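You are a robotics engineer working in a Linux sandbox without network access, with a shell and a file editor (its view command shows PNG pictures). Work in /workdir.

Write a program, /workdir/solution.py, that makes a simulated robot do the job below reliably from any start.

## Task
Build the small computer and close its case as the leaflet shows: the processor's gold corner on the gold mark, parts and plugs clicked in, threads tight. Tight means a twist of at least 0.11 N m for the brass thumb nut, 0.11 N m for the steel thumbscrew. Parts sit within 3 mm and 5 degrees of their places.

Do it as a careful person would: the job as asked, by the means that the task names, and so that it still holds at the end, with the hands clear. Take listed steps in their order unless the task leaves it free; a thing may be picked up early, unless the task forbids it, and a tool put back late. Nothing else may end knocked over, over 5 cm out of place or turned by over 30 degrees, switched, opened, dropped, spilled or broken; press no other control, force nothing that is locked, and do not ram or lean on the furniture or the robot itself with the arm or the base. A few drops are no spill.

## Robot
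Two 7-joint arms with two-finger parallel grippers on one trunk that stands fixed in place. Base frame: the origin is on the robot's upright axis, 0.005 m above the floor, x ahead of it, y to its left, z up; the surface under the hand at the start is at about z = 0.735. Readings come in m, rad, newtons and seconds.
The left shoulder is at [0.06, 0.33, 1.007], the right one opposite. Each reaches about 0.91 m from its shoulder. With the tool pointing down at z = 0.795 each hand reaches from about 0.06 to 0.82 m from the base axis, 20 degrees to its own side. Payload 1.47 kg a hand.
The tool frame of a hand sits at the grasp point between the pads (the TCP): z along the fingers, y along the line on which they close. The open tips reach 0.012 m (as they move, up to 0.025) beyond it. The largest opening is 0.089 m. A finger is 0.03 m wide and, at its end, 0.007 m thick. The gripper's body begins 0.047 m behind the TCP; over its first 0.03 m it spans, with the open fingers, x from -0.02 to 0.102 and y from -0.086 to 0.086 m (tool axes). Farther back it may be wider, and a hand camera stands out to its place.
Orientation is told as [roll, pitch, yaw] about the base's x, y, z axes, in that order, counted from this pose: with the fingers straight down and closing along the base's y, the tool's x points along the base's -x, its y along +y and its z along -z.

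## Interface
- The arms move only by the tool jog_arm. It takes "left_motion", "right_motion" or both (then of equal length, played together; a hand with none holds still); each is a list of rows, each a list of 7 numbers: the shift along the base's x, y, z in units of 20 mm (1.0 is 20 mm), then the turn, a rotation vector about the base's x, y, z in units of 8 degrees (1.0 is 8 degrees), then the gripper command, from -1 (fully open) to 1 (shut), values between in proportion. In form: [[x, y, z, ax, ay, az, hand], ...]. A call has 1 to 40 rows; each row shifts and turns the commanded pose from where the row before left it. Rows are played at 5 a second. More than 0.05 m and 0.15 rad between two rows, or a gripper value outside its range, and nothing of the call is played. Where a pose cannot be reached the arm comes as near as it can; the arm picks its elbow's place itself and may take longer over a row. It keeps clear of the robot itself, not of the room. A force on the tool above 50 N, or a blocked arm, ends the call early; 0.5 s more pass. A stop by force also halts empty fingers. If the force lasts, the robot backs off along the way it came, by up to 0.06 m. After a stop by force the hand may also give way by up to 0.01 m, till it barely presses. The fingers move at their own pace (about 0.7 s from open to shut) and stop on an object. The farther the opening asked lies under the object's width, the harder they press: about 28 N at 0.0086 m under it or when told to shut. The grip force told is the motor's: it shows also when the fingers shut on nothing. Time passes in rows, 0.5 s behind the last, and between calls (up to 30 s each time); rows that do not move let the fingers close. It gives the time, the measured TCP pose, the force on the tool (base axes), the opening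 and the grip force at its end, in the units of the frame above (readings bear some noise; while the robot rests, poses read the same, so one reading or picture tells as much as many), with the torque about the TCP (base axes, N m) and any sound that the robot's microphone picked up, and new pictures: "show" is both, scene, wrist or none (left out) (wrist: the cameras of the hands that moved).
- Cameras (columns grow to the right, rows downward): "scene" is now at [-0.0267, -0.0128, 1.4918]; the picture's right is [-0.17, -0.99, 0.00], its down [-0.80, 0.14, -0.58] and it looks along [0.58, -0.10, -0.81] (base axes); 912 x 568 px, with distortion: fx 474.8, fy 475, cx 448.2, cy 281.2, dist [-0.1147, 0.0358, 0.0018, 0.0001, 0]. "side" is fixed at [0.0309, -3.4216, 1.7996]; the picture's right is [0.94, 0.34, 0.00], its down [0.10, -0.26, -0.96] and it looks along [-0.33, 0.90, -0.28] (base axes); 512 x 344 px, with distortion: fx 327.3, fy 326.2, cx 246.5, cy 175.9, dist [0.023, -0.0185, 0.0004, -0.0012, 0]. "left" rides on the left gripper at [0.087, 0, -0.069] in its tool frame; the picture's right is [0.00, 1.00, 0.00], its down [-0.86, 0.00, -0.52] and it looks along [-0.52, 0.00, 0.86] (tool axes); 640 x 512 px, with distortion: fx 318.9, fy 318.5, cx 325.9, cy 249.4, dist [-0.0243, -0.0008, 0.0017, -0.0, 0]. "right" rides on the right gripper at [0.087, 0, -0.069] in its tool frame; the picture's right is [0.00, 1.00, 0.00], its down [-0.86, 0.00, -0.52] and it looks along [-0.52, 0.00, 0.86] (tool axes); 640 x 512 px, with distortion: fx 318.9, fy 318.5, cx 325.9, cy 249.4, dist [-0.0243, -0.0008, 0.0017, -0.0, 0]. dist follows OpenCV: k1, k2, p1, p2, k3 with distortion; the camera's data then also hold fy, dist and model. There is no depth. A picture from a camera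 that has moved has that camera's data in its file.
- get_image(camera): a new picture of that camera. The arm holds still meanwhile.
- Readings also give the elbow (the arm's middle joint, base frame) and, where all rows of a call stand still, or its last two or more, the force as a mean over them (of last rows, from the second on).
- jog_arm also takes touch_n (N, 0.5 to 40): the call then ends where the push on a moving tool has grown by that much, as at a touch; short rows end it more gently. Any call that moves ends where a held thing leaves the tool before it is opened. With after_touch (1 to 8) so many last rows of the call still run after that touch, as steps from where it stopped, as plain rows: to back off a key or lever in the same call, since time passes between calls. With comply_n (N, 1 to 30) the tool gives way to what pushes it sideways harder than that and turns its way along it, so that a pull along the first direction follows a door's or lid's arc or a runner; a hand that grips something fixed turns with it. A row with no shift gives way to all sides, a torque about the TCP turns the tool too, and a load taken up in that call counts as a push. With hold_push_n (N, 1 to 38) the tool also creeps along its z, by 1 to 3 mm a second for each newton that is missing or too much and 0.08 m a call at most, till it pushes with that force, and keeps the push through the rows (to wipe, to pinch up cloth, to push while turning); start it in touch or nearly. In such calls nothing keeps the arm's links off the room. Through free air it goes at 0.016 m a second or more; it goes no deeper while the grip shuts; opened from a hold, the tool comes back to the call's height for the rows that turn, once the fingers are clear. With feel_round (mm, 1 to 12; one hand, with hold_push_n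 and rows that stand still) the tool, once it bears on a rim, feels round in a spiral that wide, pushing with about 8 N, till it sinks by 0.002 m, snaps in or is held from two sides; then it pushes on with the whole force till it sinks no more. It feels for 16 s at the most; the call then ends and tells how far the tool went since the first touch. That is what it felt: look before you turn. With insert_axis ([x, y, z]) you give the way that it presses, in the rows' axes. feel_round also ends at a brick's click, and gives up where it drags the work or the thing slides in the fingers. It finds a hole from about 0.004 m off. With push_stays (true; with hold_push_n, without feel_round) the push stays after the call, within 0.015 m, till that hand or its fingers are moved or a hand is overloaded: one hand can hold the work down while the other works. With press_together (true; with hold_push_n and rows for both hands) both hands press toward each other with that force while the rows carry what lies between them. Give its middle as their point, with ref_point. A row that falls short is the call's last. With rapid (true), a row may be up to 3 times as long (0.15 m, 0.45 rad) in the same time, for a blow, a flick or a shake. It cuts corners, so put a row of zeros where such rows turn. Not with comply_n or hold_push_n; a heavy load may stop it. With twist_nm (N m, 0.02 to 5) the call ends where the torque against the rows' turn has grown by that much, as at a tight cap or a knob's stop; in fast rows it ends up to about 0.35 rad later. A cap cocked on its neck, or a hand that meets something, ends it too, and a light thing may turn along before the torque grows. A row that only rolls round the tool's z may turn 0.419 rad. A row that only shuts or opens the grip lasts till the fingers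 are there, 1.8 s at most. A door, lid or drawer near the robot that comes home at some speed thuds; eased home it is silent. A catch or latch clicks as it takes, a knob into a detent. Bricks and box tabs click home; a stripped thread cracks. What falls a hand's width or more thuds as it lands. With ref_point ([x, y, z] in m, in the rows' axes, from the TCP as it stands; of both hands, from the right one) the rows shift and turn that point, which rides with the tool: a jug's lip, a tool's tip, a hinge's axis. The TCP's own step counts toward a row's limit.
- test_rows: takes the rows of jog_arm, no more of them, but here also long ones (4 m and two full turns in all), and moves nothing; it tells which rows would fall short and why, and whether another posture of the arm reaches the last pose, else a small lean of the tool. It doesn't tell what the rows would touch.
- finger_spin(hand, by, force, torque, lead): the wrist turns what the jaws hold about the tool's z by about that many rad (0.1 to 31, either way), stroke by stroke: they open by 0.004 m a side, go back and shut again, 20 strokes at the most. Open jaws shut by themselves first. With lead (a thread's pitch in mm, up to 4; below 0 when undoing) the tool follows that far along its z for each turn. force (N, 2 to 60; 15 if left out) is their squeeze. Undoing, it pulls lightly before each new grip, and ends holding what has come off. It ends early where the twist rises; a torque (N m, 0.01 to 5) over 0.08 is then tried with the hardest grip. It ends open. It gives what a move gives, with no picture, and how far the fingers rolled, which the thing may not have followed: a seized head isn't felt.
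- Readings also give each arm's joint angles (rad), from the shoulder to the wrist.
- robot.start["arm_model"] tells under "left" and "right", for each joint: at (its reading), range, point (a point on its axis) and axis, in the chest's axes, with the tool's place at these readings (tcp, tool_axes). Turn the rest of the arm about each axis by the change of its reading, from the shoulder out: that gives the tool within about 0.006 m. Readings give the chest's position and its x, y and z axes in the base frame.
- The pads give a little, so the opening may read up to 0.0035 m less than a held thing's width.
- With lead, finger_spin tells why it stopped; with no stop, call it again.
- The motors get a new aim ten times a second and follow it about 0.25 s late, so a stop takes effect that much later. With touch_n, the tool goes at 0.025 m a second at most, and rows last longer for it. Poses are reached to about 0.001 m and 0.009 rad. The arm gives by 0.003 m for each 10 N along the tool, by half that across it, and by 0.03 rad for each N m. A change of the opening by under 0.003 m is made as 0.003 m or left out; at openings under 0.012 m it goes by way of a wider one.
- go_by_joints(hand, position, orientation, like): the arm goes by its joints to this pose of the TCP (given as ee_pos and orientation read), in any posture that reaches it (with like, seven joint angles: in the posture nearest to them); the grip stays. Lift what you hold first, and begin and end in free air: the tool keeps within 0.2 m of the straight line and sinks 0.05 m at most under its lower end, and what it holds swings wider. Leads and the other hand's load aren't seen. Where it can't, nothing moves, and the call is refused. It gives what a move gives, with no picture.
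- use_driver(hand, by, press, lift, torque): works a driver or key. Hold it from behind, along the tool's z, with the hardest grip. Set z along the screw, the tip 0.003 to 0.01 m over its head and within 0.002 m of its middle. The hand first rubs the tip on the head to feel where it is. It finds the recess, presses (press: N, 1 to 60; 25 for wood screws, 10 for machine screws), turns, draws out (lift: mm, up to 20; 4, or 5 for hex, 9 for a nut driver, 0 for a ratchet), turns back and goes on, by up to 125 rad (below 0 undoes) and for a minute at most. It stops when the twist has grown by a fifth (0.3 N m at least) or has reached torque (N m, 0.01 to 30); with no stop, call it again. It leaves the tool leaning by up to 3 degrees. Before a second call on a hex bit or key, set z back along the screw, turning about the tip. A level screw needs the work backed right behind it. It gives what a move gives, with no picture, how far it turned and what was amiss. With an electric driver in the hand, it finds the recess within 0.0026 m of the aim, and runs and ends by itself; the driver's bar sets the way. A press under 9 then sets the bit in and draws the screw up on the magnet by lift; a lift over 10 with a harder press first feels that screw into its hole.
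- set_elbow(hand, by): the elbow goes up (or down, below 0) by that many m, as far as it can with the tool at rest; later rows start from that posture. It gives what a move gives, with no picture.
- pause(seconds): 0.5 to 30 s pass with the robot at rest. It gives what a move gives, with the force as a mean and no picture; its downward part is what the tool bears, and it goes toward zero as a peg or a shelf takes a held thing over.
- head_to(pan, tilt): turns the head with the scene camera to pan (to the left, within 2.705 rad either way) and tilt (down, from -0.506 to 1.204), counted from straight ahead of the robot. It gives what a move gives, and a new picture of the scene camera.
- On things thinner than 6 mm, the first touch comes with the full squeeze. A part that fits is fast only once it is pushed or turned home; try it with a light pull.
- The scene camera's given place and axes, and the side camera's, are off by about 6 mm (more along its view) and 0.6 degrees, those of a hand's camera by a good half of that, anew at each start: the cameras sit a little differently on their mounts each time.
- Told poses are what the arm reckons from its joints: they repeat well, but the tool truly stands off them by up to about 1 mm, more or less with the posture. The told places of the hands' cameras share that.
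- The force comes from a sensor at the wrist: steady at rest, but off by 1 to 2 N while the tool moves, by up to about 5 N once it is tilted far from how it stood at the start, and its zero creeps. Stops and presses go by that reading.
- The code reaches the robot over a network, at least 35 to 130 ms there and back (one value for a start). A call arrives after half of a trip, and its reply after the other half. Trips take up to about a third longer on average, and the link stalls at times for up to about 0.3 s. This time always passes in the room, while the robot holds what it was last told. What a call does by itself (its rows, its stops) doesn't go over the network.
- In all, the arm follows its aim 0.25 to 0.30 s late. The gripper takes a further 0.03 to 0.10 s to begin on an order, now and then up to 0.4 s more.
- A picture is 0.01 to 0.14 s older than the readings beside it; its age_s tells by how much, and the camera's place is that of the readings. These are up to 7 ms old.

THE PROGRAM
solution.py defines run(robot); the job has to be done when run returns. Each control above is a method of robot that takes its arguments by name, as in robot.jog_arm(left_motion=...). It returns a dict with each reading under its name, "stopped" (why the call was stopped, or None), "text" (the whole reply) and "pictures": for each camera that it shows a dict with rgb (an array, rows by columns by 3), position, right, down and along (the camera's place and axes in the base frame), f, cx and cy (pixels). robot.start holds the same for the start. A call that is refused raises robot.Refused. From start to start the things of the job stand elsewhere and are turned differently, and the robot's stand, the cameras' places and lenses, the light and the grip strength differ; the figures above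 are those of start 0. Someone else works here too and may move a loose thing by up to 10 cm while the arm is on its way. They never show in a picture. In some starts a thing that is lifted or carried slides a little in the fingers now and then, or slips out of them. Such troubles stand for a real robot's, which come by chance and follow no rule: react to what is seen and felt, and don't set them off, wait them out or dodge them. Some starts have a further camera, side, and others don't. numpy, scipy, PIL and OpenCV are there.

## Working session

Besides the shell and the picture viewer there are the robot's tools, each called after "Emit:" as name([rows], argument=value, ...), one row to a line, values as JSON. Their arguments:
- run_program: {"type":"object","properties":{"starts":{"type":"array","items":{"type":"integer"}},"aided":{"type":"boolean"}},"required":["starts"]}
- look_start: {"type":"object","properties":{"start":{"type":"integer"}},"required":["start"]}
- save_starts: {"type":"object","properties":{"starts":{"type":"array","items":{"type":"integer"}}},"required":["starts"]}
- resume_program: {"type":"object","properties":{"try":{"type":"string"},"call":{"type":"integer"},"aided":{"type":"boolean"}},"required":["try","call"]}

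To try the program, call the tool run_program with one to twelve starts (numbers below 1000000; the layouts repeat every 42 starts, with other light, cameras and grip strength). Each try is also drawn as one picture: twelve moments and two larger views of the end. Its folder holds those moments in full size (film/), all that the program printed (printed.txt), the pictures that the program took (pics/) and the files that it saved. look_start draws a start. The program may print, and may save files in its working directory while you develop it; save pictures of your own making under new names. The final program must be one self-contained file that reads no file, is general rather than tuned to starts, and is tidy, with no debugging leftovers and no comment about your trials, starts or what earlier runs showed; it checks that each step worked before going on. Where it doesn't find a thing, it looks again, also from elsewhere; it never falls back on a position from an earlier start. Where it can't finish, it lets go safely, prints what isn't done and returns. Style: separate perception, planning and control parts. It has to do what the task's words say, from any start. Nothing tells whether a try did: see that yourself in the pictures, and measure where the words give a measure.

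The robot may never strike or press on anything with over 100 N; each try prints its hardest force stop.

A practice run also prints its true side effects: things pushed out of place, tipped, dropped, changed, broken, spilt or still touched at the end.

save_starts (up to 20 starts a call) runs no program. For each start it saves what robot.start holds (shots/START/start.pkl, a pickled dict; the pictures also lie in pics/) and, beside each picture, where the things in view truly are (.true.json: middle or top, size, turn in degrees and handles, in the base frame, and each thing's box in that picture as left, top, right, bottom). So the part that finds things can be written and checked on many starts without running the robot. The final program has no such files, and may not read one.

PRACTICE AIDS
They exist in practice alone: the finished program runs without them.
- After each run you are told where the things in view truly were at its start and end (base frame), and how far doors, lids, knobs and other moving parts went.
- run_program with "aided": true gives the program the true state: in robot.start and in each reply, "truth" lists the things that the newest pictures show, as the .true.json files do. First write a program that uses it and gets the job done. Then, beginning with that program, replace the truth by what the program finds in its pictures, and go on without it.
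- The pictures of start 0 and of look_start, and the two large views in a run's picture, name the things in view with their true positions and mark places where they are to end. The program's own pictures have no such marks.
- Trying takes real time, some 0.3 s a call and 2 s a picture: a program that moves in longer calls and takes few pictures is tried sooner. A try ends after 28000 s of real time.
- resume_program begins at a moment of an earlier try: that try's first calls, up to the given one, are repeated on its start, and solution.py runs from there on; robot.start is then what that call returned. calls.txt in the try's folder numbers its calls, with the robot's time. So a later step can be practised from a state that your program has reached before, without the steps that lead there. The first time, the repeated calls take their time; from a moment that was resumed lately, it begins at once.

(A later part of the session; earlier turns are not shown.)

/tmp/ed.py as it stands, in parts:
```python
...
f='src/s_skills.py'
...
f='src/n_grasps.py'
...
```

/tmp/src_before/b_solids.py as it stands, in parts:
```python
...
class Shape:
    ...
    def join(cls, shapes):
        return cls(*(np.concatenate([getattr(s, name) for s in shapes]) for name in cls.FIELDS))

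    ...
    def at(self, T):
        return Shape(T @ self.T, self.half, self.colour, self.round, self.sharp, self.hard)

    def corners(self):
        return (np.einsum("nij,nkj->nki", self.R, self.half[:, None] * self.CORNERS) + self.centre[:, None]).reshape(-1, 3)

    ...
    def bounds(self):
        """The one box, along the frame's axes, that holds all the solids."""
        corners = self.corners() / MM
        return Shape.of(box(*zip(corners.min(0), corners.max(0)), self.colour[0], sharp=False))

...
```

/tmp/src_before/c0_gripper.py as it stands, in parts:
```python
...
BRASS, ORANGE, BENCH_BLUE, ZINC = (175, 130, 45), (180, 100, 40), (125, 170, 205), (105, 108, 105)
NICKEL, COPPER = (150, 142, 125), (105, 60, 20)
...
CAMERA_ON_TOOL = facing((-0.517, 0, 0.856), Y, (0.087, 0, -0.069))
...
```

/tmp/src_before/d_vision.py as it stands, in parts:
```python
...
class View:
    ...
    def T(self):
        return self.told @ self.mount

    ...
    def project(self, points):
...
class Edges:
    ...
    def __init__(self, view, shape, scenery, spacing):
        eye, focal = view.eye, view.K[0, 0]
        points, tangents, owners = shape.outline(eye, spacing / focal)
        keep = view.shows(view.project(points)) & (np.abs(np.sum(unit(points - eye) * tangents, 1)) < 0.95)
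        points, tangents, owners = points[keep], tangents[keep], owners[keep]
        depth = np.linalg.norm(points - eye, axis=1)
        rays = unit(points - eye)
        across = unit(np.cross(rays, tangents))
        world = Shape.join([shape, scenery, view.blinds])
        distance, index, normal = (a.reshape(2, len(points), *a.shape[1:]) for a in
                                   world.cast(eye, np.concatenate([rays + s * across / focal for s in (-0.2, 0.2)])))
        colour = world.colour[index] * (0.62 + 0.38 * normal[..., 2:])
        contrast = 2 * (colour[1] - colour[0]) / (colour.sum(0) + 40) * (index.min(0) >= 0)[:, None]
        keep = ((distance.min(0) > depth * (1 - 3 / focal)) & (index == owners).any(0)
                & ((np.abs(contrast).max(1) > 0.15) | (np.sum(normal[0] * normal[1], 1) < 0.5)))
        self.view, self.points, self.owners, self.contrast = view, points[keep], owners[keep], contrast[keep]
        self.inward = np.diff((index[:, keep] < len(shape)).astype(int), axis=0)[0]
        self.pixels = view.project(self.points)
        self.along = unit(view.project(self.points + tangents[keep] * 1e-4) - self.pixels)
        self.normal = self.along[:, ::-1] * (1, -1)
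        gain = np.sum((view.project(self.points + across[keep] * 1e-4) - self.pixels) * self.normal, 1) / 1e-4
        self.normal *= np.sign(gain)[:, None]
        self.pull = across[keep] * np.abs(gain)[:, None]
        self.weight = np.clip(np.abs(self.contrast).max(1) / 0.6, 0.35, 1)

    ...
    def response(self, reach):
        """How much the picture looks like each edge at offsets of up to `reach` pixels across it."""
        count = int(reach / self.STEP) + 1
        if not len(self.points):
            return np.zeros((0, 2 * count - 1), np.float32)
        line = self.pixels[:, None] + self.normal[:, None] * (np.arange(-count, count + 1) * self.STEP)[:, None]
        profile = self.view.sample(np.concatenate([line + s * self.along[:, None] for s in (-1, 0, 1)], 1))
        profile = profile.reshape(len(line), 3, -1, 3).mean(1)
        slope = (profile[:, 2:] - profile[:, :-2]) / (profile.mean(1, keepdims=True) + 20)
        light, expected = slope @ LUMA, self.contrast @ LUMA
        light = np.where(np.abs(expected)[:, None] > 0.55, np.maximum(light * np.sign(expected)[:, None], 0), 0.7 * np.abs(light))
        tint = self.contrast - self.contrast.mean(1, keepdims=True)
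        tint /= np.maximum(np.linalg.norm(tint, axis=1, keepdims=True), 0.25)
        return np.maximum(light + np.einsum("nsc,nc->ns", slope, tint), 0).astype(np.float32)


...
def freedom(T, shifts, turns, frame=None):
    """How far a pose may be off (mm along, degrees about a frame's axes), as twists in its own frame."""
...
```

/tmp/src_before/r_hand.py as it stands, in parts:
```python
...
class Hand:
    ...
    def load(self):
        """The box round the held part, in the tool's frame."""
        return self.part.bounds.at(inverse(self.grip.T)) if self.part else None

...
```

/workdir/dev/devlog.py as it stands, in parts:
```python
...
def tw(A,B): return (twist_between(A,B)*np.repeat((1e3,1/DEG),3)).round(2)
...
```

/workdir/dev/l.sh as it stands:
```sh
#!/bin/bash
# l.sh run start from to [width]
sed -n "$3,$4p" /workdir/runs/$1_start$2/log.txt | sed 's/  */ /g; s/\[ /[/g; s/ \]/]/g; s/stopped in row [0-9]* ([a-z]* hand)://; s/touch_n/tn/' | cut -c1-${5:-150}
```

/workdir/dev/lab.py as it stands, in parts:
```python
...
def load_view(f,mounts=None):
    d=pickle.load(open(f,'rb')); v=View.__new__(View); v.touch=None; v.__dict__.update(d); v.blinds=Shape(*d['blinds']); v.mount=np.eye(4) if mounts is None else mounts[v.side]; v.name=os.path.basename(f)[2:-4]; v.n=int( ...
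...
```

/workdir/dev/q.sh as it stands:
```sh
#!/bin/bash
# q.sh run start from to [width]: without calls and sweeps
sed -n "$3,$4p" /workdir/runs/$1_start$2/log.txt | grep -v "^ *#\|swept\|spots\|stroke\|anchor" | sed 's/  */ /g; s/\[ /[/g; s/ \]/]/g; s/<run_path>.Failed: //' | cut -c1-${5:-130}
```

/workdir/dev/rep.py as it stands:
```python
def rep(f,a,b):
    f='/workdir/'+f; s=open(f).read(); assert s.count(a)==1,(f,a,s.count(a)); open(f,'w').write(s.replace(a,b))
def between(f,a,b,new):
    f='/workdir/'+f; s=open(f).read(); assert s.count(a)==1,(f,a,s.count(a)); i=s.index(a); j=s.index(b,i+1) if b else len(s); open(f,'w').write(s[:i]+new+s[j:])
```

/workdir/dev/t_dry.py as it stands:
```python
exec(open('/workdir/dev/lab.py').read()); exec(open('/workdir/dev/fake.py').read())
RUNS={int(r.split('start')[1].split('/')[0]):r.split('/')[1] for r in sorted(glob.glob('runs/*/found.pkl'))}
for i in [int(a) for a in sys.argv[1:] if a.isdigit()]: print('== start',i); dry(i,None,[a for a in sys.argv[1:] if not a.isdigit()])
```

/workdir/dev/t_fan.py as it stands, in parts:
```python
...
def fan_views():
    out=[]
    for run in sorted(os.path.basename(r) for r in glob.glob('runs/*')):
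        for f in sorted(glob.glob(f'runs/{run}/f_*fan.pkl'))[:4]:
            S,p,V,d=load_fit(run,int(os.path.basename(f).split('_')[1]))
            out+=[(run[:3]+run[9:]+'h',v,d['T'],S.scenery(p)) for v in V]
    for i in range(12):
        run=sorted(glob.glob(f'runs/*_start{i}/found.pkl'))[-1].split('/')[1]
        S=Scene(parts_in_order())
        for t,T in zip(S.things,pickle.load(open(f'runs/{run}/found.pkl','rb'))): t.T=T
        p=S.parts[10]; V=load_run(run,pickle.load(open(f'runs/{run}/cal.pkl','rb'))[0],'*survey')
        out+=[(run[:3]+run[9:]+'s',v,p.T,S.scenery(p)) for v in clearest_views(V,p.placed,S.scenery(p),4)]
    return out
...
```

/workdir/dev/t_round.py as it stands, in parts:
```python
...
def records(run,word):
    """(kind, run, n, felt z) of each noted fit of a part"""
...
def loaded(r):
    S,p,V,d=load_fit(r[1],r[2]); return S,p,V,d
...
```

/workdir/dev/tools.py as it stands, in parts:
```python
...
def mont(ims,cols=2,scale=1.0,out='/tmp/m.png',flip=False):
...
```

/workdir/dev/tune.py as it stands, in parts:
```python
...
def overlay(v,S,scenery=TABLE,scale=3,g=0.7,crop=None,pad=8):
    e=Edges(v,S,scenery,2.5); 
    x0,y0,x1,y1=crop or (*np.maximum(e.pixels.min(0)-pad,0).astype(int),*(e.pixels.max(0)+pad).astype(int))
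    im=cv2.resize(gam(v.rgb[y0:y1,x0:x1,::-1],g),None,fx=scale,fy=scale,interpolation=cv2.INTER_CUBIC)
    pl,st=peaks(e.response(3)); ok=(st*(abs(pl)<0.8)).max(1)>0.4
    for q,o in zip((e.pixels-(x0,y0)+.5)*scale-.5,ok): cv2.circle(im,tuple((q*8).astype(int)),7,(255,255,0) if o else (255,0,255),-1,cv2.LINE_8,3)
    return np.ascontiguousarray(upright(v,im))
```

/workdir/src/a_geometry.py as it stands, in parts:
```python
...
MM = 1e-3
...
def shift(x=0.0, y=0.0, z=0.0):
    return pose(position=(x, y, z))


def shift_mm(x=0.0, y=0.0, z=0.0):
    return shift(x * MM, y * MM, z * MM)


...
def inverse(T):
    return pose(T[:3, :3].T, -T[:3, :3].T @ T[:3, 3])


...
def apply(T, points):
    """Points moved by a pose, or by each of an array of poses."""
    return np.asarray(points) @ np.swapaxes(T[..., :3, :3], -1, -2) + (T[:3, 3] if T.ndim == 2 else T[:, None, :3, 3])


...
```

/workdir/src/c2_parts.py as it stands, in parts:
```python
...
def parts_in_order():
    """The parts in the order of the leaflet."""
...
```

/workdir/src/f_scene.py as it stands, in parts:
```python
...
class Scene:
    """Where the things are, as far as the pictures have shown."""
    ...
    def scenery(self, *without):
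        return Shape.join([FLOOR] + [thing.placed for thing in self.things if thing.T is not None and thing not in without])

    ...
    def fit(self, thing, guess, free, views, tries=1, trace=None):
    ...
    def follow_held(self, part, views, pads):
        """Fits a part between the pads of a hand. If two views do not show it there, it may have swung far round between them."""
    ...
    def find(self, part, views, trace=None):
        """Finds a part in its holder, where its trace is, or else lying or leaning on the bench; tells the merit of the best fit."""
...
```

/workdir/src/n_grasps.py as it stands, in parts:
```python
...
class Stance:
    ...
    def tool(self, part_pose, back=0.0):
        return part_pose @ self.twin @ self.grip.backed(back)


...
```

View /workdir/runs/026_start86/film.png

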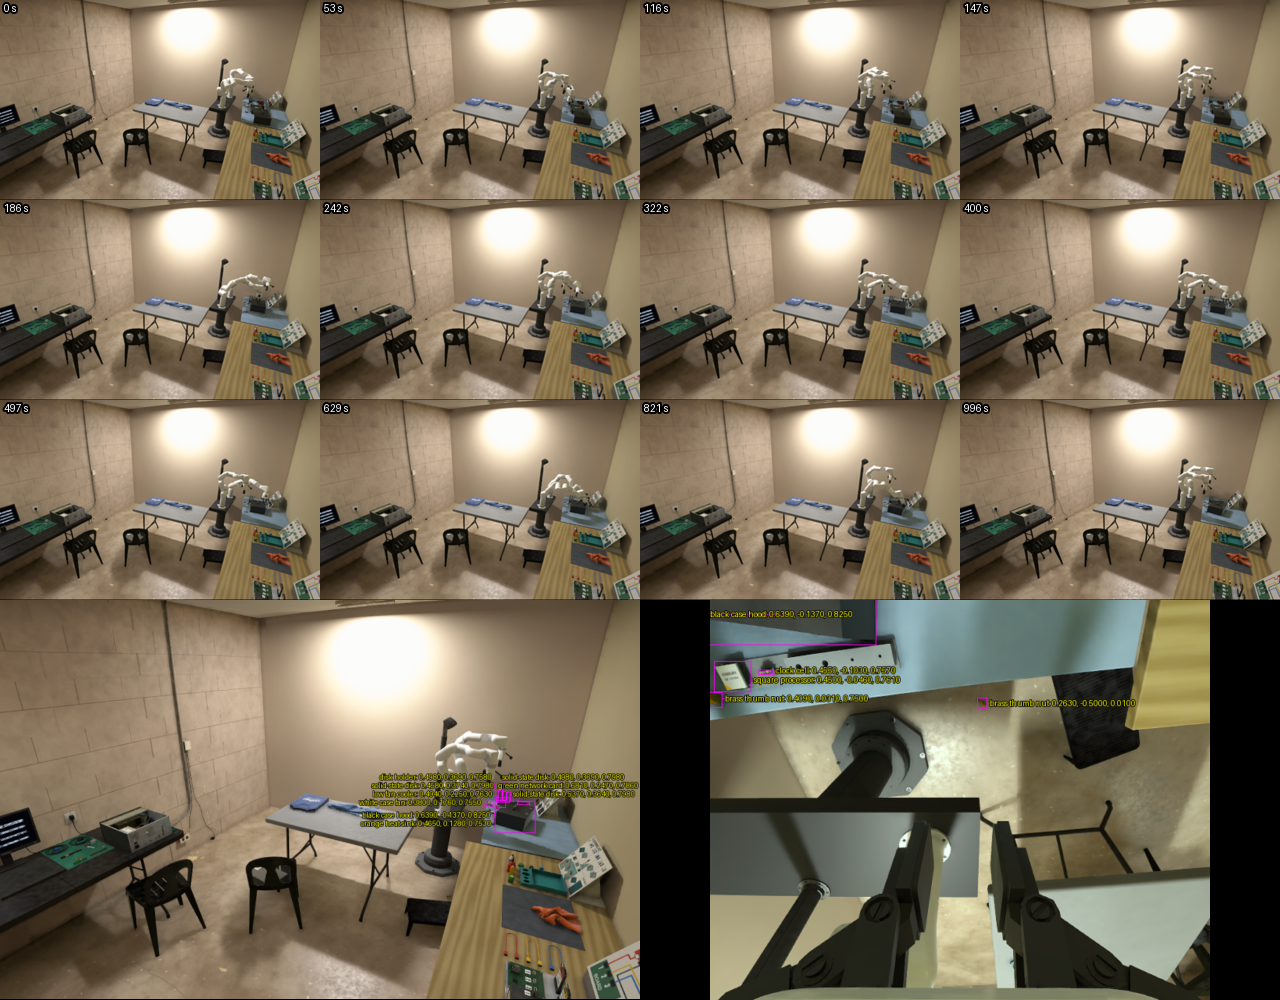

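View /tmp/m.png

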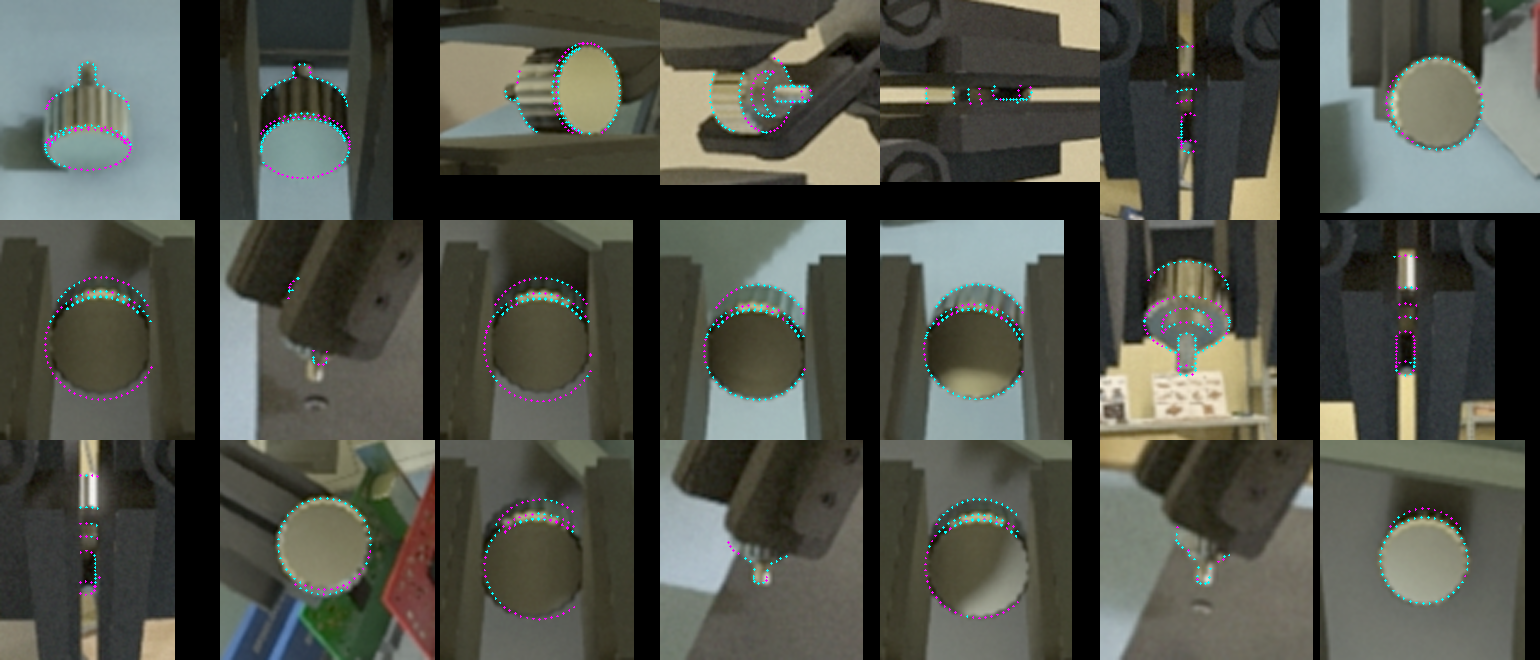

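```bash
cd /workdir; grep -n "NICKEL\|BRASS" src/c0_gripper.py src/b_solids.py | head -4; cat > /tmp/e.py <<'E'
exec(open('/workdir/dev/rep.py').read())
rep('src/d_vision.py','''        self.inward = np.diff(''','''        self.mirroring = np.all(world.colour[self.owners] == NICKEL, 1)  # such a face may look lighter or darker
        self.inward = np.diff(''')
rep('src/d_vision.py','''        light = np.where(np.abs(expected)[:, None] > 0.55, np.maximum(light * np.sign(expected)[:, None], 0), 0.7 * np.abs(light))''',
'''        sure = (np.abs(expected) > 0.55) & ~self.mirroring
        light = np.where(sure[:, None], np.maximum(light * np.sign(expected)[:, None], 0), 0.7 * np.abs(light))''')
E
cat > dev/t_seat.py <<'E'
exec(open('/workdir/dev/t_round.py').read())
np.set_printoptions(precision=2,suppress=True,linewidth=200)
word=sys.argv[1]; R=[]
for run in ('022','025','026'):
    for r in records(run,word):
        if r[3] is not None and r[3][1]==r[2]:
            try: R.append((r,*loaded(r)))
            except Exception as e: pass
print(len(R))
def test(label):
    E=[]; rng=np.random.default_rng(0)
    for r,S,p,V,d in R:
        true=d['T']@shift_mm(*(-(r[3][0][:3]-(0,0,p.rest*1e3+0.3))*(0.6,0.6,1))); tool=V[0].T@inverse(CAMERA_ON_TOOL)
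        for k in range(3):
            p.T=tool@shift_mm(*rng.normal(size=3)*(1.8,0.3,1.8))@inverse(tool)@true; S.follow_held(p,V,tool@shift(z=0.015)); E.append(tw(true,p.T))
    E=np.array(E); xy=np.hypot(E[:,0],E[:,1]); print(label,'xy',np.percentile(xy,(50,75,90,95,100)),'z',np.percentile(E[:,2],(0,5,25,50,75,95,100)),'bad',[(R[i//3][0][1][1:],R[i//3][0][2]) for i in np.flatnonzero((xy>2.2)|(abs(E[:,2])>3))])
if __name__=='__main__' and sys.argv[0].endswith('t_seat.py'): test('')
E
export OMP_NUM_THREADS=1; (python3 dev/t_seat.py screw & python3 dev/t_seat.py nut; wait); python3 /tmp/e.py; python3 dev/t_seat.py screw
```

```text
src/c0_gripper.py:3:BRASS, ORANGE, BENCH_BLUE, ZINC = (175, 130, 45), (180, 100, 40), (125, 170, 205), (105, 108, 105)
src/c0_gripper.py:5:NICKEL, COPPER = (150, 142, 125), (105, 60, 20)Traceback (most recent call last):
  File "/workdir/dev/t_seat.py", line 5, in <module>
    for r in records(run,word):
             ~~~~~~~^^^^^^^^^^
  File "<string>", line 8, in records
FileNotFoundError: [Errno 2] No such file or directory: '/workdir/runs/022_start42/log.txt'
Traceback (most recent call last):
  File "/workdir/dev/t_seat.py", line 5, in <module>
    for r in records(run,word):
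             ~~~~~~~^^^^^^^^^^
  File "<string>", line 8, in records
FileNotFoundError: [Errno 2] No such file or directory: '/workdir/runs/022_start42/log.txt'
Traceback (most recent call last):
  File "/workdir/dev/t_seat.py", line 5, in <module>
    for r in records(run,word):
             ~~~~~~~^^^^^^^^^^
  File "<string>", line 8, in records
FileNotFoundError: [Errno 2] No such file or directory: '/workdir/runs/022_start42/log.txt'
```

```bash
cd /workdir; sed -i "s/('022','025','026')/('025','026')/" dev/t_seat.py; cat > /tmp/t.py <<'E'
exec(open('/workdir/dev/t_seat.py').read())
N0=NICKEL
NICKEL=(1,2,3); test('polar')
NICKEL=N0 if word=='screw' else BRASS; test('mirror')
E
export OMP_NUM_THREADS=1; (python3 /tmp/t.py screw > /tmp/o1 & python3 /tmp/t.py nut > /tmp/o2; wait); cat /tmp/o1 /tmp/o2 | cut -c1-600
```

```text
26
polar xy [0.85 1.23 1.78 2.08 3.15] z [-3.56 -2.58 -0.57 -0.03  0.26  1.31  5.87] bad [('25_start85', 1425), ('25_start85', 1425), ('25_start86', 1198), ('26_start86', 106), ('26_start86', 339)]
mirror xy [0.74 1.21 1.78 2.97 3.57] z [-3.24 -2.56 -0.58 -0.14  0.11  0.81  1.17] bad [('25_start85', 1425), ('25_start85', 1425), ('25_start86', 1198), ('25_start86', 1198), ('25_start86', 1198)]
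24
polar xy [0.38 0.63 1.25 1.37 2.21] z [-0.96 -0.85 -0.35 -0.15  0.11  0.36  0.69] bad [('25_start66', 267)]
mirror xy [0.35 0.59 1.27 1.44 2.41] z [-0.81 -0.71 -0.38 -0.14  0.1   0.68  0.76] bad [('25_start66', 267), ('25_start66', 267), ('25_start66', 267)]
```

```bash
cd /workdir; cat > /tmp/t.py <<'E'
exec(open('/workdir/dev/t_seat.py').read())
ims=[]
for r,S,p,V,d in R:
    true=d['T']@shift_mm(*(-(r[3][0][:3]-(0,0,p.rest*1e3+0.3))*(0.6,0.6,1))); tool=V[0].T@inverse(CAMERA_ON_TOOL)
    p.T=true; S.follow_held(p,V,tool@shift(z=0.015)); print(r[1][1:],r[2],tw(true,p.T)[:3],[(round(f.support,2),f.count) for f in (S.fit(p,p.T,freedom(p.T,0.1,0.1),[v],0) for v in V)])
    if len(ims)<32 and (len(R)-R.index((r,S,p,V,d))<=16 if False else r[1][-2:] in('85','86','73','87')):
      for v in V:
        px=v.project(p.bounds.at(p.T).corners()); lo=np.clip(px.min(0)-18,0,(600,470)).astype(int); hi=np.clip(px.max(0)+18,40,(640,512)).astype(int)
        ims.append(overlay(v,p.placed,S.scenery(p),crop=(*lo,*hi),size=190,dots=1))
mont(ims,8,1)
E
OMP_NUM_THREADS=1 python3 /tmp/t.py screw | sed 's/  */ /g; s/np.float64//g'
```

```text
26
25_start66 1237 [ 0.03 0.41 -0.55] [(0.53, 144), (0.52, 22)]
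25_start66 1392 [ 1.51 0.34 -0.6 ] [(0.61, 166), (0.0, 0)]
25_start67 1921 [-0.55 -0.33 0.8 ] [(0.55, 134), (0.45, 74)]
25_start67 2074 [ 0.17 -0.52 0.39] [(0.47, 149), (0.55, 70)]
25_start68 1206 [-0.95 0.37 -0.2 ] [(0.52, 152), (0.5, 62)]
25_start68 1355 [-0.89 -0.36 -0.01] [(0.53, 161), (0.0, 0)]
25_start69 1215 [ 0.12 -0.5 -0.47] [(0.59, 148), (0.54, 62)]
25_start69 1363 [-1.46 -0.66 0.2 ] [(0.54, 157), (0.0, 0)]
25_start71 1132 [0.46 0.63 0.07] [(0.62, 154), (0.79, 22)]
25_start71 1284 [ 0.83 -0.27 0.1 ] [(0.56, 155), (0.73, 83)]
25_start72 1593 [-0.12 -0.97 0.08] [(0.53, 158), (0.46, 59)]
25_start72 1742 [ 1.18 -0.04 -2.18] [(0.49, 155), (0.63, 43)]
25_start73 1193 [ 1.1 0.26 -0. ] [(0.47, 139), (0.73, 20)]
25_start73 1348 [0.28 0.05 0.08] [(0.46, 121), (0.74, 72)]
25_start85 1122 [ 0.44 -0.29 -0.11] [(0.54, 151), (0.0, 0)]
25_start85 1425 [-2.78 -0.82 -3.06] [(0.61, 110), (0.22, 24)]
25_start86 1198 [ 3.06 1.69 -0.95] [(0.69, 127), (0.26, 15)]
25_start86 1519 [ 0.02 -0.06 -0.42] [(0.61, 121), (0.65, 19)]
25_start87 1127 [0.1 1.01 0.03] [(0.53, 148), (0.51, 90)]
25_start87 1298 [ 1.2 -0.74 0.77] [(0.48, 144), (0.0, 0)]
26_start73 139 [-0.09 -0.01 -0.4 ] [(0.49, 155), (0.64, 61)]
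26_start73 296 [0.3 0.07 0.04] [(0.45, 102), (0.77, 66)]
26_start85 72 [-0.02 0.31 0.09] [(0.56, 142), (0.0, 0)]
26_start85 223 [ 0.03 0.34 -0.11] [(0.49, 139), (0.51, 20)]
26_start86 106 [ 0.92 0.58 -0.34] [(0.66, 116), (0.68, 52)]
26_start86 339 [ 0.52 -0.26 -0.35] [(0.64, 105), (0.58, 23)]
```

View /tmp/m.png

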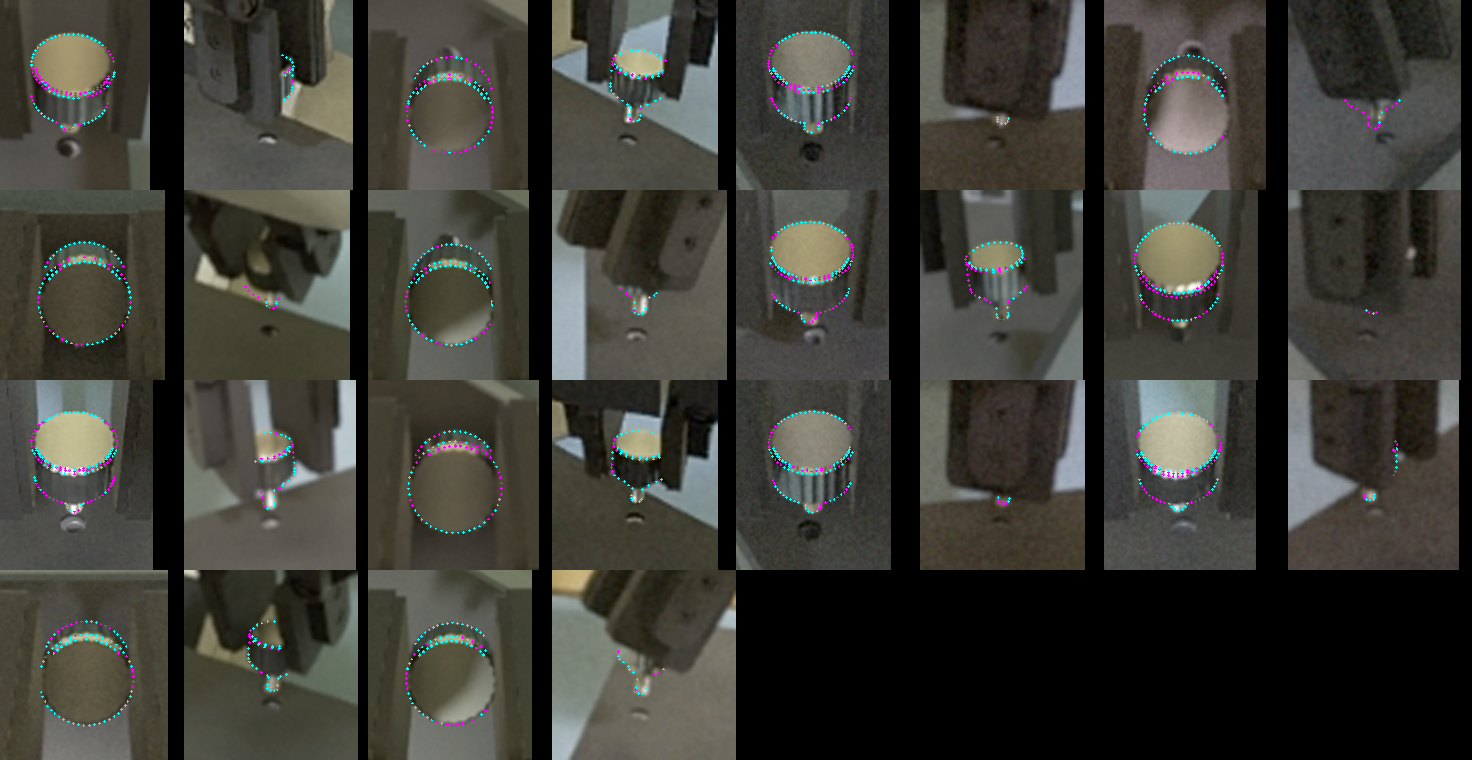

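```bash
cd /workdir; cat dev/lab.py | head -40; ls runs/025_start66 | grep -v "^[vf]_" | head -20; cat > dev/t_survey.py <<'E'
exec(open('/workdir/dev/lab.py').read())
lines=[]; log=lambda *a: lines.append(' '.join(map(str,a)))
run=sys.argv[1]
for n in sys.argv[2:]:
    d=f'/workdir/runs/{run}_start{n}'; M,C=pickle.load(open(d+'/cal.pkl','rb')); F=pickle.load(open(d+'/found.pkl','rb'))
    V=[]
    for f in sorted(glob.glob(d+'/v_*_survey.pkl'))[1:-2]:
        v=load_view(f); v.mount=M[f.split('_')[-2]]; V.append(v)
    S=Scene(parts_in_order())
    for t,T in zip(S.things,F): t.T=None if getattr(t,'pitch',0) else T
    for p in S.parts:
        if p.pitch:
            del lines[:]; m=S.find(p,V); old=[apply(T,t.middle) for t,T in zip(S.things,F) if T is not None and t.shape is p.shape]
            ms=sorted({(float(x.split()[0]),x.split('[')[1][:10]) for l in lines if l.startswith('search') for x in l.split('(')[1:]},reverse=True)
            false=[a for a,b in ms if min([np.linalg.norm(np.array(b.replace('.',' ').split()[:2],float)*MM-o[:2]) for o in old]+[1])>0.03]
            print(n,p.name[:9],'%.2f'%m,'false %.2f'%max(false+[0]),'off %.0f'%(min([np.linalg.norm(p.centre-o) for o in old]+[1])*1e3) if p.T is not None else None,end=' | ')
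    print()
E
export OMP_NUM_THREADS=1; (python3 dev/t_survey.py 025 66 67 68 69 70 71 > /tmp/o1 & python3 dev/t_survey.py 025 72 73 84 85 86 87 > /tmp/o2; wait); cat /tmp/o1 /tmp/o2
```

```text
import glob,os,sys,pickle,time
os.makedirs('/tmp/t',exist_ok=True); os.chdir('/tmp/t')
for _f in sorted(glob.glob('/workdir/src/*.py'))+['/workdir/dev/devlog.py']: exec(compile(open(_f).read(),_f,'exec'))
os.chdir('/workdir'); sys.path.insert(0,'/workdir/dev')
from tools import mont
np.set_printoptions(precision=2,suppress=True,linewidth=200,legacy='1.25')
log=print
def load_view(f,mounts=None):
    d=pickle.load(open(f,'rb')); v=View.__new__(View); v.touch=None; v.__dict__.update(d); v.blinds=Shape(*d['blinds']); v.mount=np.eye(4) if mounts is None else mounts[v.side]; v.name=os.path.basename(f)[2:-4]; v.n=int(v.name.split('_')[0]); return v
def load_run(run,mounts=None,pat='*'):
    return sorted((load_view(f,mounts) for f in glob.glob(f'/workdir/runs/{run}/v_{pat}.pkl')),key=lambda v:v.n)
def gam(im,g=0.7): return (255*(im/255.)**g).astype(np.uint8)
def upright(v,im):
    d=v.T[2,:2] if v.T[2,2]>-0.95 else v.T[0,:2]
    if abs(d[1])>abs(d[0]): return np.ascontiguousarray(im if d[1]<0 else im[::-1,::-1])
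    return np.ascontiguousarray(np.rot90(im,1 if d[0]>0 else -1))
def onz(v,uv,z):
    n=cv2.undistortPoints(np.array(uv,float).reshape(-1,1,2),v.K,v.dist).reshape(-1,2); r=np.c_[n,np.ones(len(n))]@v.T[:3,:3].T
    return v.eye+r*((z-v.eye[2])/r[:,2])[:,None]
def overlay(v,S,scenery,scale=3,g=0.7,crop=None,pad=8,size=None,dots=True):
    e=Edges(v,S,scenery,2.5)
    if not len(e.points): crop=crop or (0,0,640,512)
    x0,y0,x1,y1=crop or (*np.maximum(e.pixels.min(0)-pad,0).astype(int),*(e.pixels.max(0)+pad).astype(int))
    if size: scale=size/max(x1-x0,y1-y0)
    im=cv2.resize(gam(v.rgb[y0:y1,x0:x1,::-1],g),None,fx=scale,fy=scale,interpolation=cv2.INTER_CUBIC)
    if len(e.points) and dots:
        pl,st=peaks(e.response(3)); ok=(st*(abs(pl)<0.8)).max(1)>0.4
        for q,o in zip((e.pixels-(x0,y0)+.5)*scale-.5,ok): cv2.circle(im,tuple((q*8).astype(int)),7 if scale>1.5 else 3,(255,255,0) if o else (255,0,255),-1,cv2.LINE_8,3)
    return upright(v,im)
cal.pkl
calls.txt
film
film.png
found.pkl
known.pkl
known_start.pkl
log.txt
pics
printed.txt
solution.py
t_107_processor.pkl
t_139_processor.pkl
66 rear thum 0.61 false 0.17 off 0 | 66 front thu 0.45 false 0.17 off 1 | 66 left thum 0.70 false 0.12 off 0 | 66 right thu 0.61 false 0.43 off 0 | 
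67 rear thum 0.91 false 0.25 off 0 | 67 front thu 0.69 false 0.25 off 0 | 67 left thum 0.67 false 0.04 off 0 | 67 right thu 0.63 false 0.24 off 0 | 
68 rear thum 0.74 false 0.16 off 0 | 68 front thu 0.45 false 0.16 off 0 | 68 left thum 0.64 false 0.07 off 0 | 68 right thu 0.63 false 0.23 off 0 | 
69 rear thum 0.88 false 0.16 off 0 | 69 front thu 0.81 false 0.16 off 0 | 69 left thum 0.67 false 0.32 off 0 | 69 right thu 0.56 false 0.32 off 0 | 
70 rear thum 0.83 false 0.09 off 0 | 70 front thu 0.77 false 0.09 off 0 | 70 left thum 0.61 false 0.24 off 0 | 70 right thu 0.60 false 0.24 off 0 | 
71 rear thum 0.88 false 0.14 off 0 | 71 front thu 0.81 false 0.14 off 0 | 71 left thum 0.73 false 0.21 off 0 | 71 right thu 0.63 false 0.47 off 0 | 
72 rear thum 0.67 false 0.16 off 0 | 72 front thu 0.55 false 0.16 off 8 | 72 left thum 0.63 false 0.29 off 0 | 72 right thu 0.60 false 0.29 off 0 | 
73 rear thum 0.86 false 0.08 off 0 | 73 front thu 0.77 false 0.08 off 0 | 73 left thum 0.68 false 0.23 off 0 | 73 right thu 0.53 false 0.23 off 0 | 
84 rear thum 0.78 false 0.27 off 0 | 84 front thu 0.33 false 0.27 off 1 | 84 left thum 0.62 false 0.18 off 0 | 84 right thu 0.62 false 0.18 off 1 | 
85 rear thum 0.63 false 0.12 off 0 | 85 front thu 0.51 false 0.13 off 0 | 85 left thum 0.65 false 0.32 off 0 | 85 right thu 0.56 false 0.32 off 0 | 
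86 rear thum 0.56 false 0.00 off 0 | 86 front thu 0.47 false 0.03 off 0 | 86 left thum 0.67 false 0.13 off 0 | 86 right thu 0.50 false 0.18 off 2 | 
87 rear thum 0.83 false 0.14 off 0 | 87 front thu 0.57 false 0.14 off 0 | 87 left thum 0.52 false 0.16 off 0 | 87 right thu 0.52 false 0.09 off 0 | 
```

```bash
cd /workdir; cat > /tmp/t.py <<'E'
s=open('/workdir/dev/t_survey.py').read().replace("            print(n,p.name","            [print(l[:200]) for l in lines if l.startswith('search right')]; print(n,p.name")
exec(s)
E
export OMP_NUM_THREADS=1; (python3 /tmp/t.py 025 66 > /tmp/o1 & python3 /tmp/t.py 025 71 > /tmp/o2; wait); cat /tmp/o1 /tmp/o2 | sed 's/  */ /g'; grep -h -m3 "^search right thumb" runs/025_start66/log.txt runs/025_start71/log.txt | sed 's/  */ /g' | cut -c1-200
```

```text
66 rear thum 0.61 false 0.17 off 0 | 66 front thu 0.45 false 0.17 off 1 | 66 left thum 0.70 false 0.12 off 0 | search right thumbscrew (0.43 s0.38 c0.82 p0.00 n127 [737. 147. 743.]) (0.33 s0.34 c0.69 p0.00 n202 [ 327. -118. 743.]) (0.14 s0.15 c0.63 p0.00 n122 [265. 65. 743.])
search right thumbscrew (0.38 s0.32 c0.91 p0.00 n152 [739. 143. 742.]) (0.19 s0.40 c0.37 p0.00 n56 [720. 250. 742.]) (0.12 s0.57 c0.19 p0.00 n138 [283. 67. 742.])
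search right thumbscrew (0.61 s0.55 c0.82 p0.00 n200 [ 322. -118. 745.]) (0.16 s0.16 c0.73 p0.00 n145 [272. 60. 745.])
66 right thu 0.61 false 0.43 off 0 | 
71 rear thum 0.88 false 0.14 off 0 | 71 front thu 0.81 false 0.14 off 0 | 71 left thum 0.73 false 0.21 off 0 | search right thumbscrew (0.63 s0.57 c0.81 p0.00 n216 [ 393. -210. 744.]) (0.47 s0.39 c0.89 p0.00 n95 [722. 329. 744.]) (0.30 s0.25 c0.90 p0.00 n112 [728. 325. 744.])
search right thumbscrew (0.38 s0.38 c0.71 p0.00 n180 [ 400. -211. 742.]) (0.29 s0.27 c0.77 p0.00 n141 [ 381. -149. 742.]) (0.21 s0.28 c0.42 p0.00 n229 [332. -5. 742.])
71 right thu 0.63 false 0.47 off 0 | 
search right thumbscrew (0.41 s0.36 c0.87 p0.00 n98 [738. 148. 743.]) (0.41 s0.37 c0.81 p0.00 n141 [ 320. -121. 743.]) (0.28 s0.58 c0.80 p0.00 n104 [307. -46. 743.])
search right thumbscrew (0.30 s0.32 c0.63 p0.00 n163 [316. -47. 742.]) (0.29 s0.27 c0.78 p0.00 n137 [ 325. -119. 742.]) (0.12 s0.54 c0.18 p0.00 n106 [283. 67. 742.])
search right thumbscrew (0.62 s0.55 c0.83 p0.00 n203 [ 322. -119. 745.])
search right thumbscrew (0.59 s0.54 c0.81 p0.00 n215 [ 393. -210. 744.]) (0.33 s0.29 c0.89 p0.00 n76 [722. 330. 744.]) (0.26 s0.22 c0.91 p0.00 n84 [727. 324. 744.])
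search right thumbscrew (0.42 s0.38 c0.82 p0.00 n182 [ 394. -211. 742.]) (0.28 s0.26 c0.74 p0.00 n106 [ 382. -149. 742.]) (0.27 s0.24 c0.85 p0.00 n133 [722. 313. 742.])
```

```bash
cd /workdir; cat > /tmp/e.py <<'E'
exec(open('/workdir/dev/rep.py').read())
rep('src/d_vision.py','''np.all(world.colour[self.owners] == NICKEL, 1)  # such a face may look lighter or darker''','''np.all(world.colour[self.owners] == NICKEL, 1) & (depth[keep] < 0.17)  # it may mirror the dark hand''')
E
python3 /tmp/e.py; dev/q.sh 026 70 1 260 170 | grep -v "orient\|settle" | cut -c1-150; dev/l.sh 026 70 44 58
```

```text
survey cpu 0.368443588
PART left memory module cpu 0
 pick left 1 cost 0.17 width 6.8 open 24.7 [527.6 543.3 796.6 179.9 0. 5.1]
 follow card holder near 0.24 far 0.24 c 0.53 n 737 moved [0.87 -0.11 -0. 0. -0. -0.03]
 follow left memory module near 0.62 far 0.65 c 0.37 n 132 moved [-3.4 0.3 0.1 -0. 0.01 0.23]
 seat cost 0.13 open 24.7 [487.3 93.1 807.6 179.9 -0.1 0.8]
DROP left memory module [546. 229.3 946.4 179.8 0.3 18.9]
FAILED it slipped out of the fingers
 trace [([578, 284], 0.73)]
search card holder (0.31 s0.36 c0.55 p0.00 n1563 [530. 512. 761.])
 at home left memory module s0.21 c0.30 p-0.42 n343 [2.44 -1.38 1.41 3.93 0.66 0.22]
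search left memory module (1.24 s0.73 c0.76 p0.86 n344 [539. 281. 753.]) (1.22 s0.73 c0.75 p0.85 n344 [539. 281. 753.])
search left memory module (1.32 s0.77 c0.76 p0.86 n395 [539. 281. 755.]) (1.31 s0.77 c0.76 p0.86 n424 [539. 281. 754.]) (1.30 s0.76 c0.76 p0.86 n396 [
 follow case fan near 0.89 far 0.89 c 0.49 n 1108 moved [0.08 0.98 0.31 -0.03 0. -0.7]
 nudge left [538.7 281.5 780.6 180. 0. 90.7] [-45. -0.54 0.]
FAILED the fingers have no room to take the left memory module
 trace [([488, 284], 0.73), ([575, 284], 0.73)]
search left memory module (1.08 s0.76 c0.75 p0.86 n364 [533. 282. 753.]) (1.08 s0.76 c0.75 p0.86 n364 [533. 282. 753.]) (1.08 s0.76 c0.75 p0.85 n364 [
search left memory module (1.25 s0.75 c0.75 p0.85 n468 [533. 282. 754.]) (1.25 s0.74 c0.75 p0.85 n471 [533. 282. 754.]) (1.25 s0.74 c0.75 p0.85 n467 [
 follow case fan near 0.92 far 0.92 c 0.51 n 1111 moved [0.15 -0.18 0. -0.02 0.01 -0.05]
 nudge left [532.9 281.6 781.3 180. 0. -89.6] [-45. -0.29 0.]
FAILED the fingers have no room to take the left memory module
 trace [([476, 281], 0.73)]
search left memory module (1.28 s0.75 c0.77 p0.85 n344 [521. 282. 753.]) (0.54 s0.31 c0.77 p0.87 n518 [521. 287. 753.]) (0.20 s0.13 c0.66 p0.80 n541 [
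search left memory module (1.28 s0.75 c0.76 p0.86 n473 [521. 282. 754.]) (1.22 s0.71 c0.77 p0.86 n380 [521. 282. 755.]) (1.14 s0.68 c0.76 p0.85 n514 [
 follow case fan near 0.91 far 0.91 c 0.48 n 1107 moved [0.06 -0.02 -0.26 -0.02 0.01 0.02]
 nudge left [520.8 287.8 780.6 180. 21.8 90.4] [-45. -0.35 0.]
FAILED the fingers have no room to take the left memory module
 trace [([518, 284], 0.74)]
search left memory module (1.15 s0.69 c0.75 p0.85 n387 [477. 282. 753.]) (1.14 s0.69 c0.75 p0.83 n387 [477. 282. 753.])
search left memory module (1.28 s0.78 c0.73 p0.84 n435 [477. 282. 753.]) (1.25 s0.75 c0.75 p0.85 n461 [477. 282. 754.]) (1.25 s0.75 c0.75 p0.84 n473 [
 follow case fan near 0.88 far 0.88 c 0.54 n 1099 moved [-0.31 -0.19 0.61 -0.01 0.02 -0.06]
 nudge left [477.1 281.7 780.7 -180. 0. -66.7] [-17.78 41.34 0.]
FAILED the fingers have no room to take the left memory module
 trace [([515, 284], 0.75)]
search left memory module (1.12 s0.76 c0.78 p0.86 n512 [476. 284. 753.]) (0.63 s0.37 c0.76 p0.88 n491 [476. 289. 753.])
search left memory module (1.17 s0.82 c0.76 p0.87 n437 [476. 284. 752.]) (1.06 s0.72 c0.78 p0.86 n517 [476. 284. 754.]) (0.93 s0.53 c0.78 p0.88 n495 [
 follow case fan near 0.82 far 0.83 c 0.56 n 1095 moved [0.28 0.27 -0.84 0. -0. -0.]
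 nudge left [476.1 284. 780.5 180. 0. -66.7] [-17.79 41.33 0.]
FAILED the fingers have no room to take the left memory module
 trace [([413, 323], 0.76)]
search left memory module (1.12 s0.71 c0.69 p0.86 n566 [458. 324. 753.]) (1.12 s0.71 c0.69 p0.86 n566 [458. 324. 753.])
search left memory module (1.22 s0.77 c0.69 p0.86 n545 [458. 323. 751.]) (1.21 s0.76 c0.69 p0.87 n545 [458. 324. 752.]) (0.94 s0.59 c0.69 p0.87 n543 [
 pick left 6 cost 6.14 width 34.0 open 51.9 [501.5 322.6 773.2 -180. 0. -1.2]
 follow left memory module near 0.72 far 0.72 c 0.57 n 221 moved [0.27 0.54 0.5 0.01 0.04 -0.28]
FAILED the fingers met something
 trace [([470, 356], 0.76)]
search left memory module (0.96 s0.61 c0.70 p0.83 n520 [429. 358. 753.]) (0.55 s0.34 c0.71 p0.86 n507 [429. 363. 753.])
search left memory module (1.03 s0.66 c0.70 p0.82 n519 [429. 358. 752.]) (1.01 s0.64 c0.70 p0.83 n510 [429. 358. 752.]) (0.74 s0.46 c0.71 p0.84 n521 [
 pick left 6 cost 7.47 width 34.0 open 51.9 [472.2 356.9 773.2 -180. 0. 178.3]
 follow left memory module near 0.82 far 0.86 c 0.76 n 230 moved [-0.88 0.72 -0.01 0.02 0. -0.3]
 follow left memory module near 0.67 far 0.76 c 0.67 n 327 moved [-0.25 -0.73 -0.07 -5.01 0.39 0.38]
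 hand over 1 cost 2.84 + 0.67 [410.9 304.1 896.3 137.7 35.7 0.4] [448.8 272.1 874.7 137.2 -35. -179.5]
 follow left memory module near 0.72 far 0.73 c 0.59 n 323 moved [-0.22 -0.23 0.3 -0.66 -0.04 -0.22]
 follow left memory module near 0.76 far 0.85 c 0.60 n 106 moved [-2.55 -1.6 1.55 0.19 -0.28 0.65]
 seat cost 0.09 open 24.7 [487.2 93.1 808.5 179.9 0.2 0.8]
 watch 
search left memory module (1.32 s0.77 c0.76 p0.86 n395 [539. 281. 755.]) (1.31 s0.77 c0.76 p0.86 n424 [539. 281. 754.]) (1.30 s0.76 c0.76 p0.86 n396 [
 settle left memory module 0.74 0.77 [-0.02 0.06 -0.01 0. 0.03 0.] [-0.13 1.58 0.15 1.15 0.04 0.36]
 orient left memory module [21.84 30. 10.51 13.23] [21.84 30. 10.51 13.23]
 #40 t=61.3 L go_ p [451.1 211.6 1000.1] err [0.2 -0.1 0.2] F [-0.2 0.3 0.1] w 0.0 q [0.35 -0.5 0. 2.55 -0.2 0.72 0.48]
 #42 t=62.8 L go_ p [451.6 351.7 1000.] err [0.7 0.5 0.1] F [0. 0.5 0.3] w 0.0 q [-0.02 -0.58 -0.04 2.61 0.01 0.7 -0.07]
 #44 t=65.0 L go_ p [554.7 282.2 1000.3] err [-0.8 0.7 0.4] F [-0.1 0.4 0.1] w 0.0 q [0. -0.19 0.1 2.29 -0.04 0.64 0.13]
 follow case fan near 0.89 far 0.89 c 0.49 n 1108 moved [0.08 0.98 0.31 -0.03 0. -0.7]
 nudge left [538.7 281.5 780.6 180. 0. 90.7] [-45. -0.54 0.]
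 #46 t=69.0 L go_ p [538.7 281.1 920.9] err [-0. -0.4 0.3] F [-0.1 0. 0.2] w 0.0 q [0.35 0.09 -0.25 2.08 0.02 0.97 1.67]
 #47 t=70.4 L jog p [538.6 281.5 800.7] err [-0.1 0. 0.1] F [0.3 0. 0.4] w 0.0 
 #48 t=73.3 L jog {'tn': 2.5} p [538.7 281.8 782.7] err [0. 0.3 8.1] F [-0.3 0. 0.8] w 0.0  TOUCH 
 #49 t=74.5 L jog p [538.5 281.9 782.7] err [1.3 -0. 2.5] F [-0.1 0. 3.6] w 0.0 
 #50 t=76.1 L jog {'tn': 8} p [528.2 282.1 782.6] err [36. 0.7 2.4] F [-0.9 0.4 4.1] w 0.0  TOUCH 
 #51 t=79.2 L jog {'tn': 7} p [528.1 282.3 835.4] err [-0.2 0. -2.2] F [-0.2 -0.5 0.3] w 0.0 
FAILED <run_path>.Failed: the fingers have no room to take the left memory module
```

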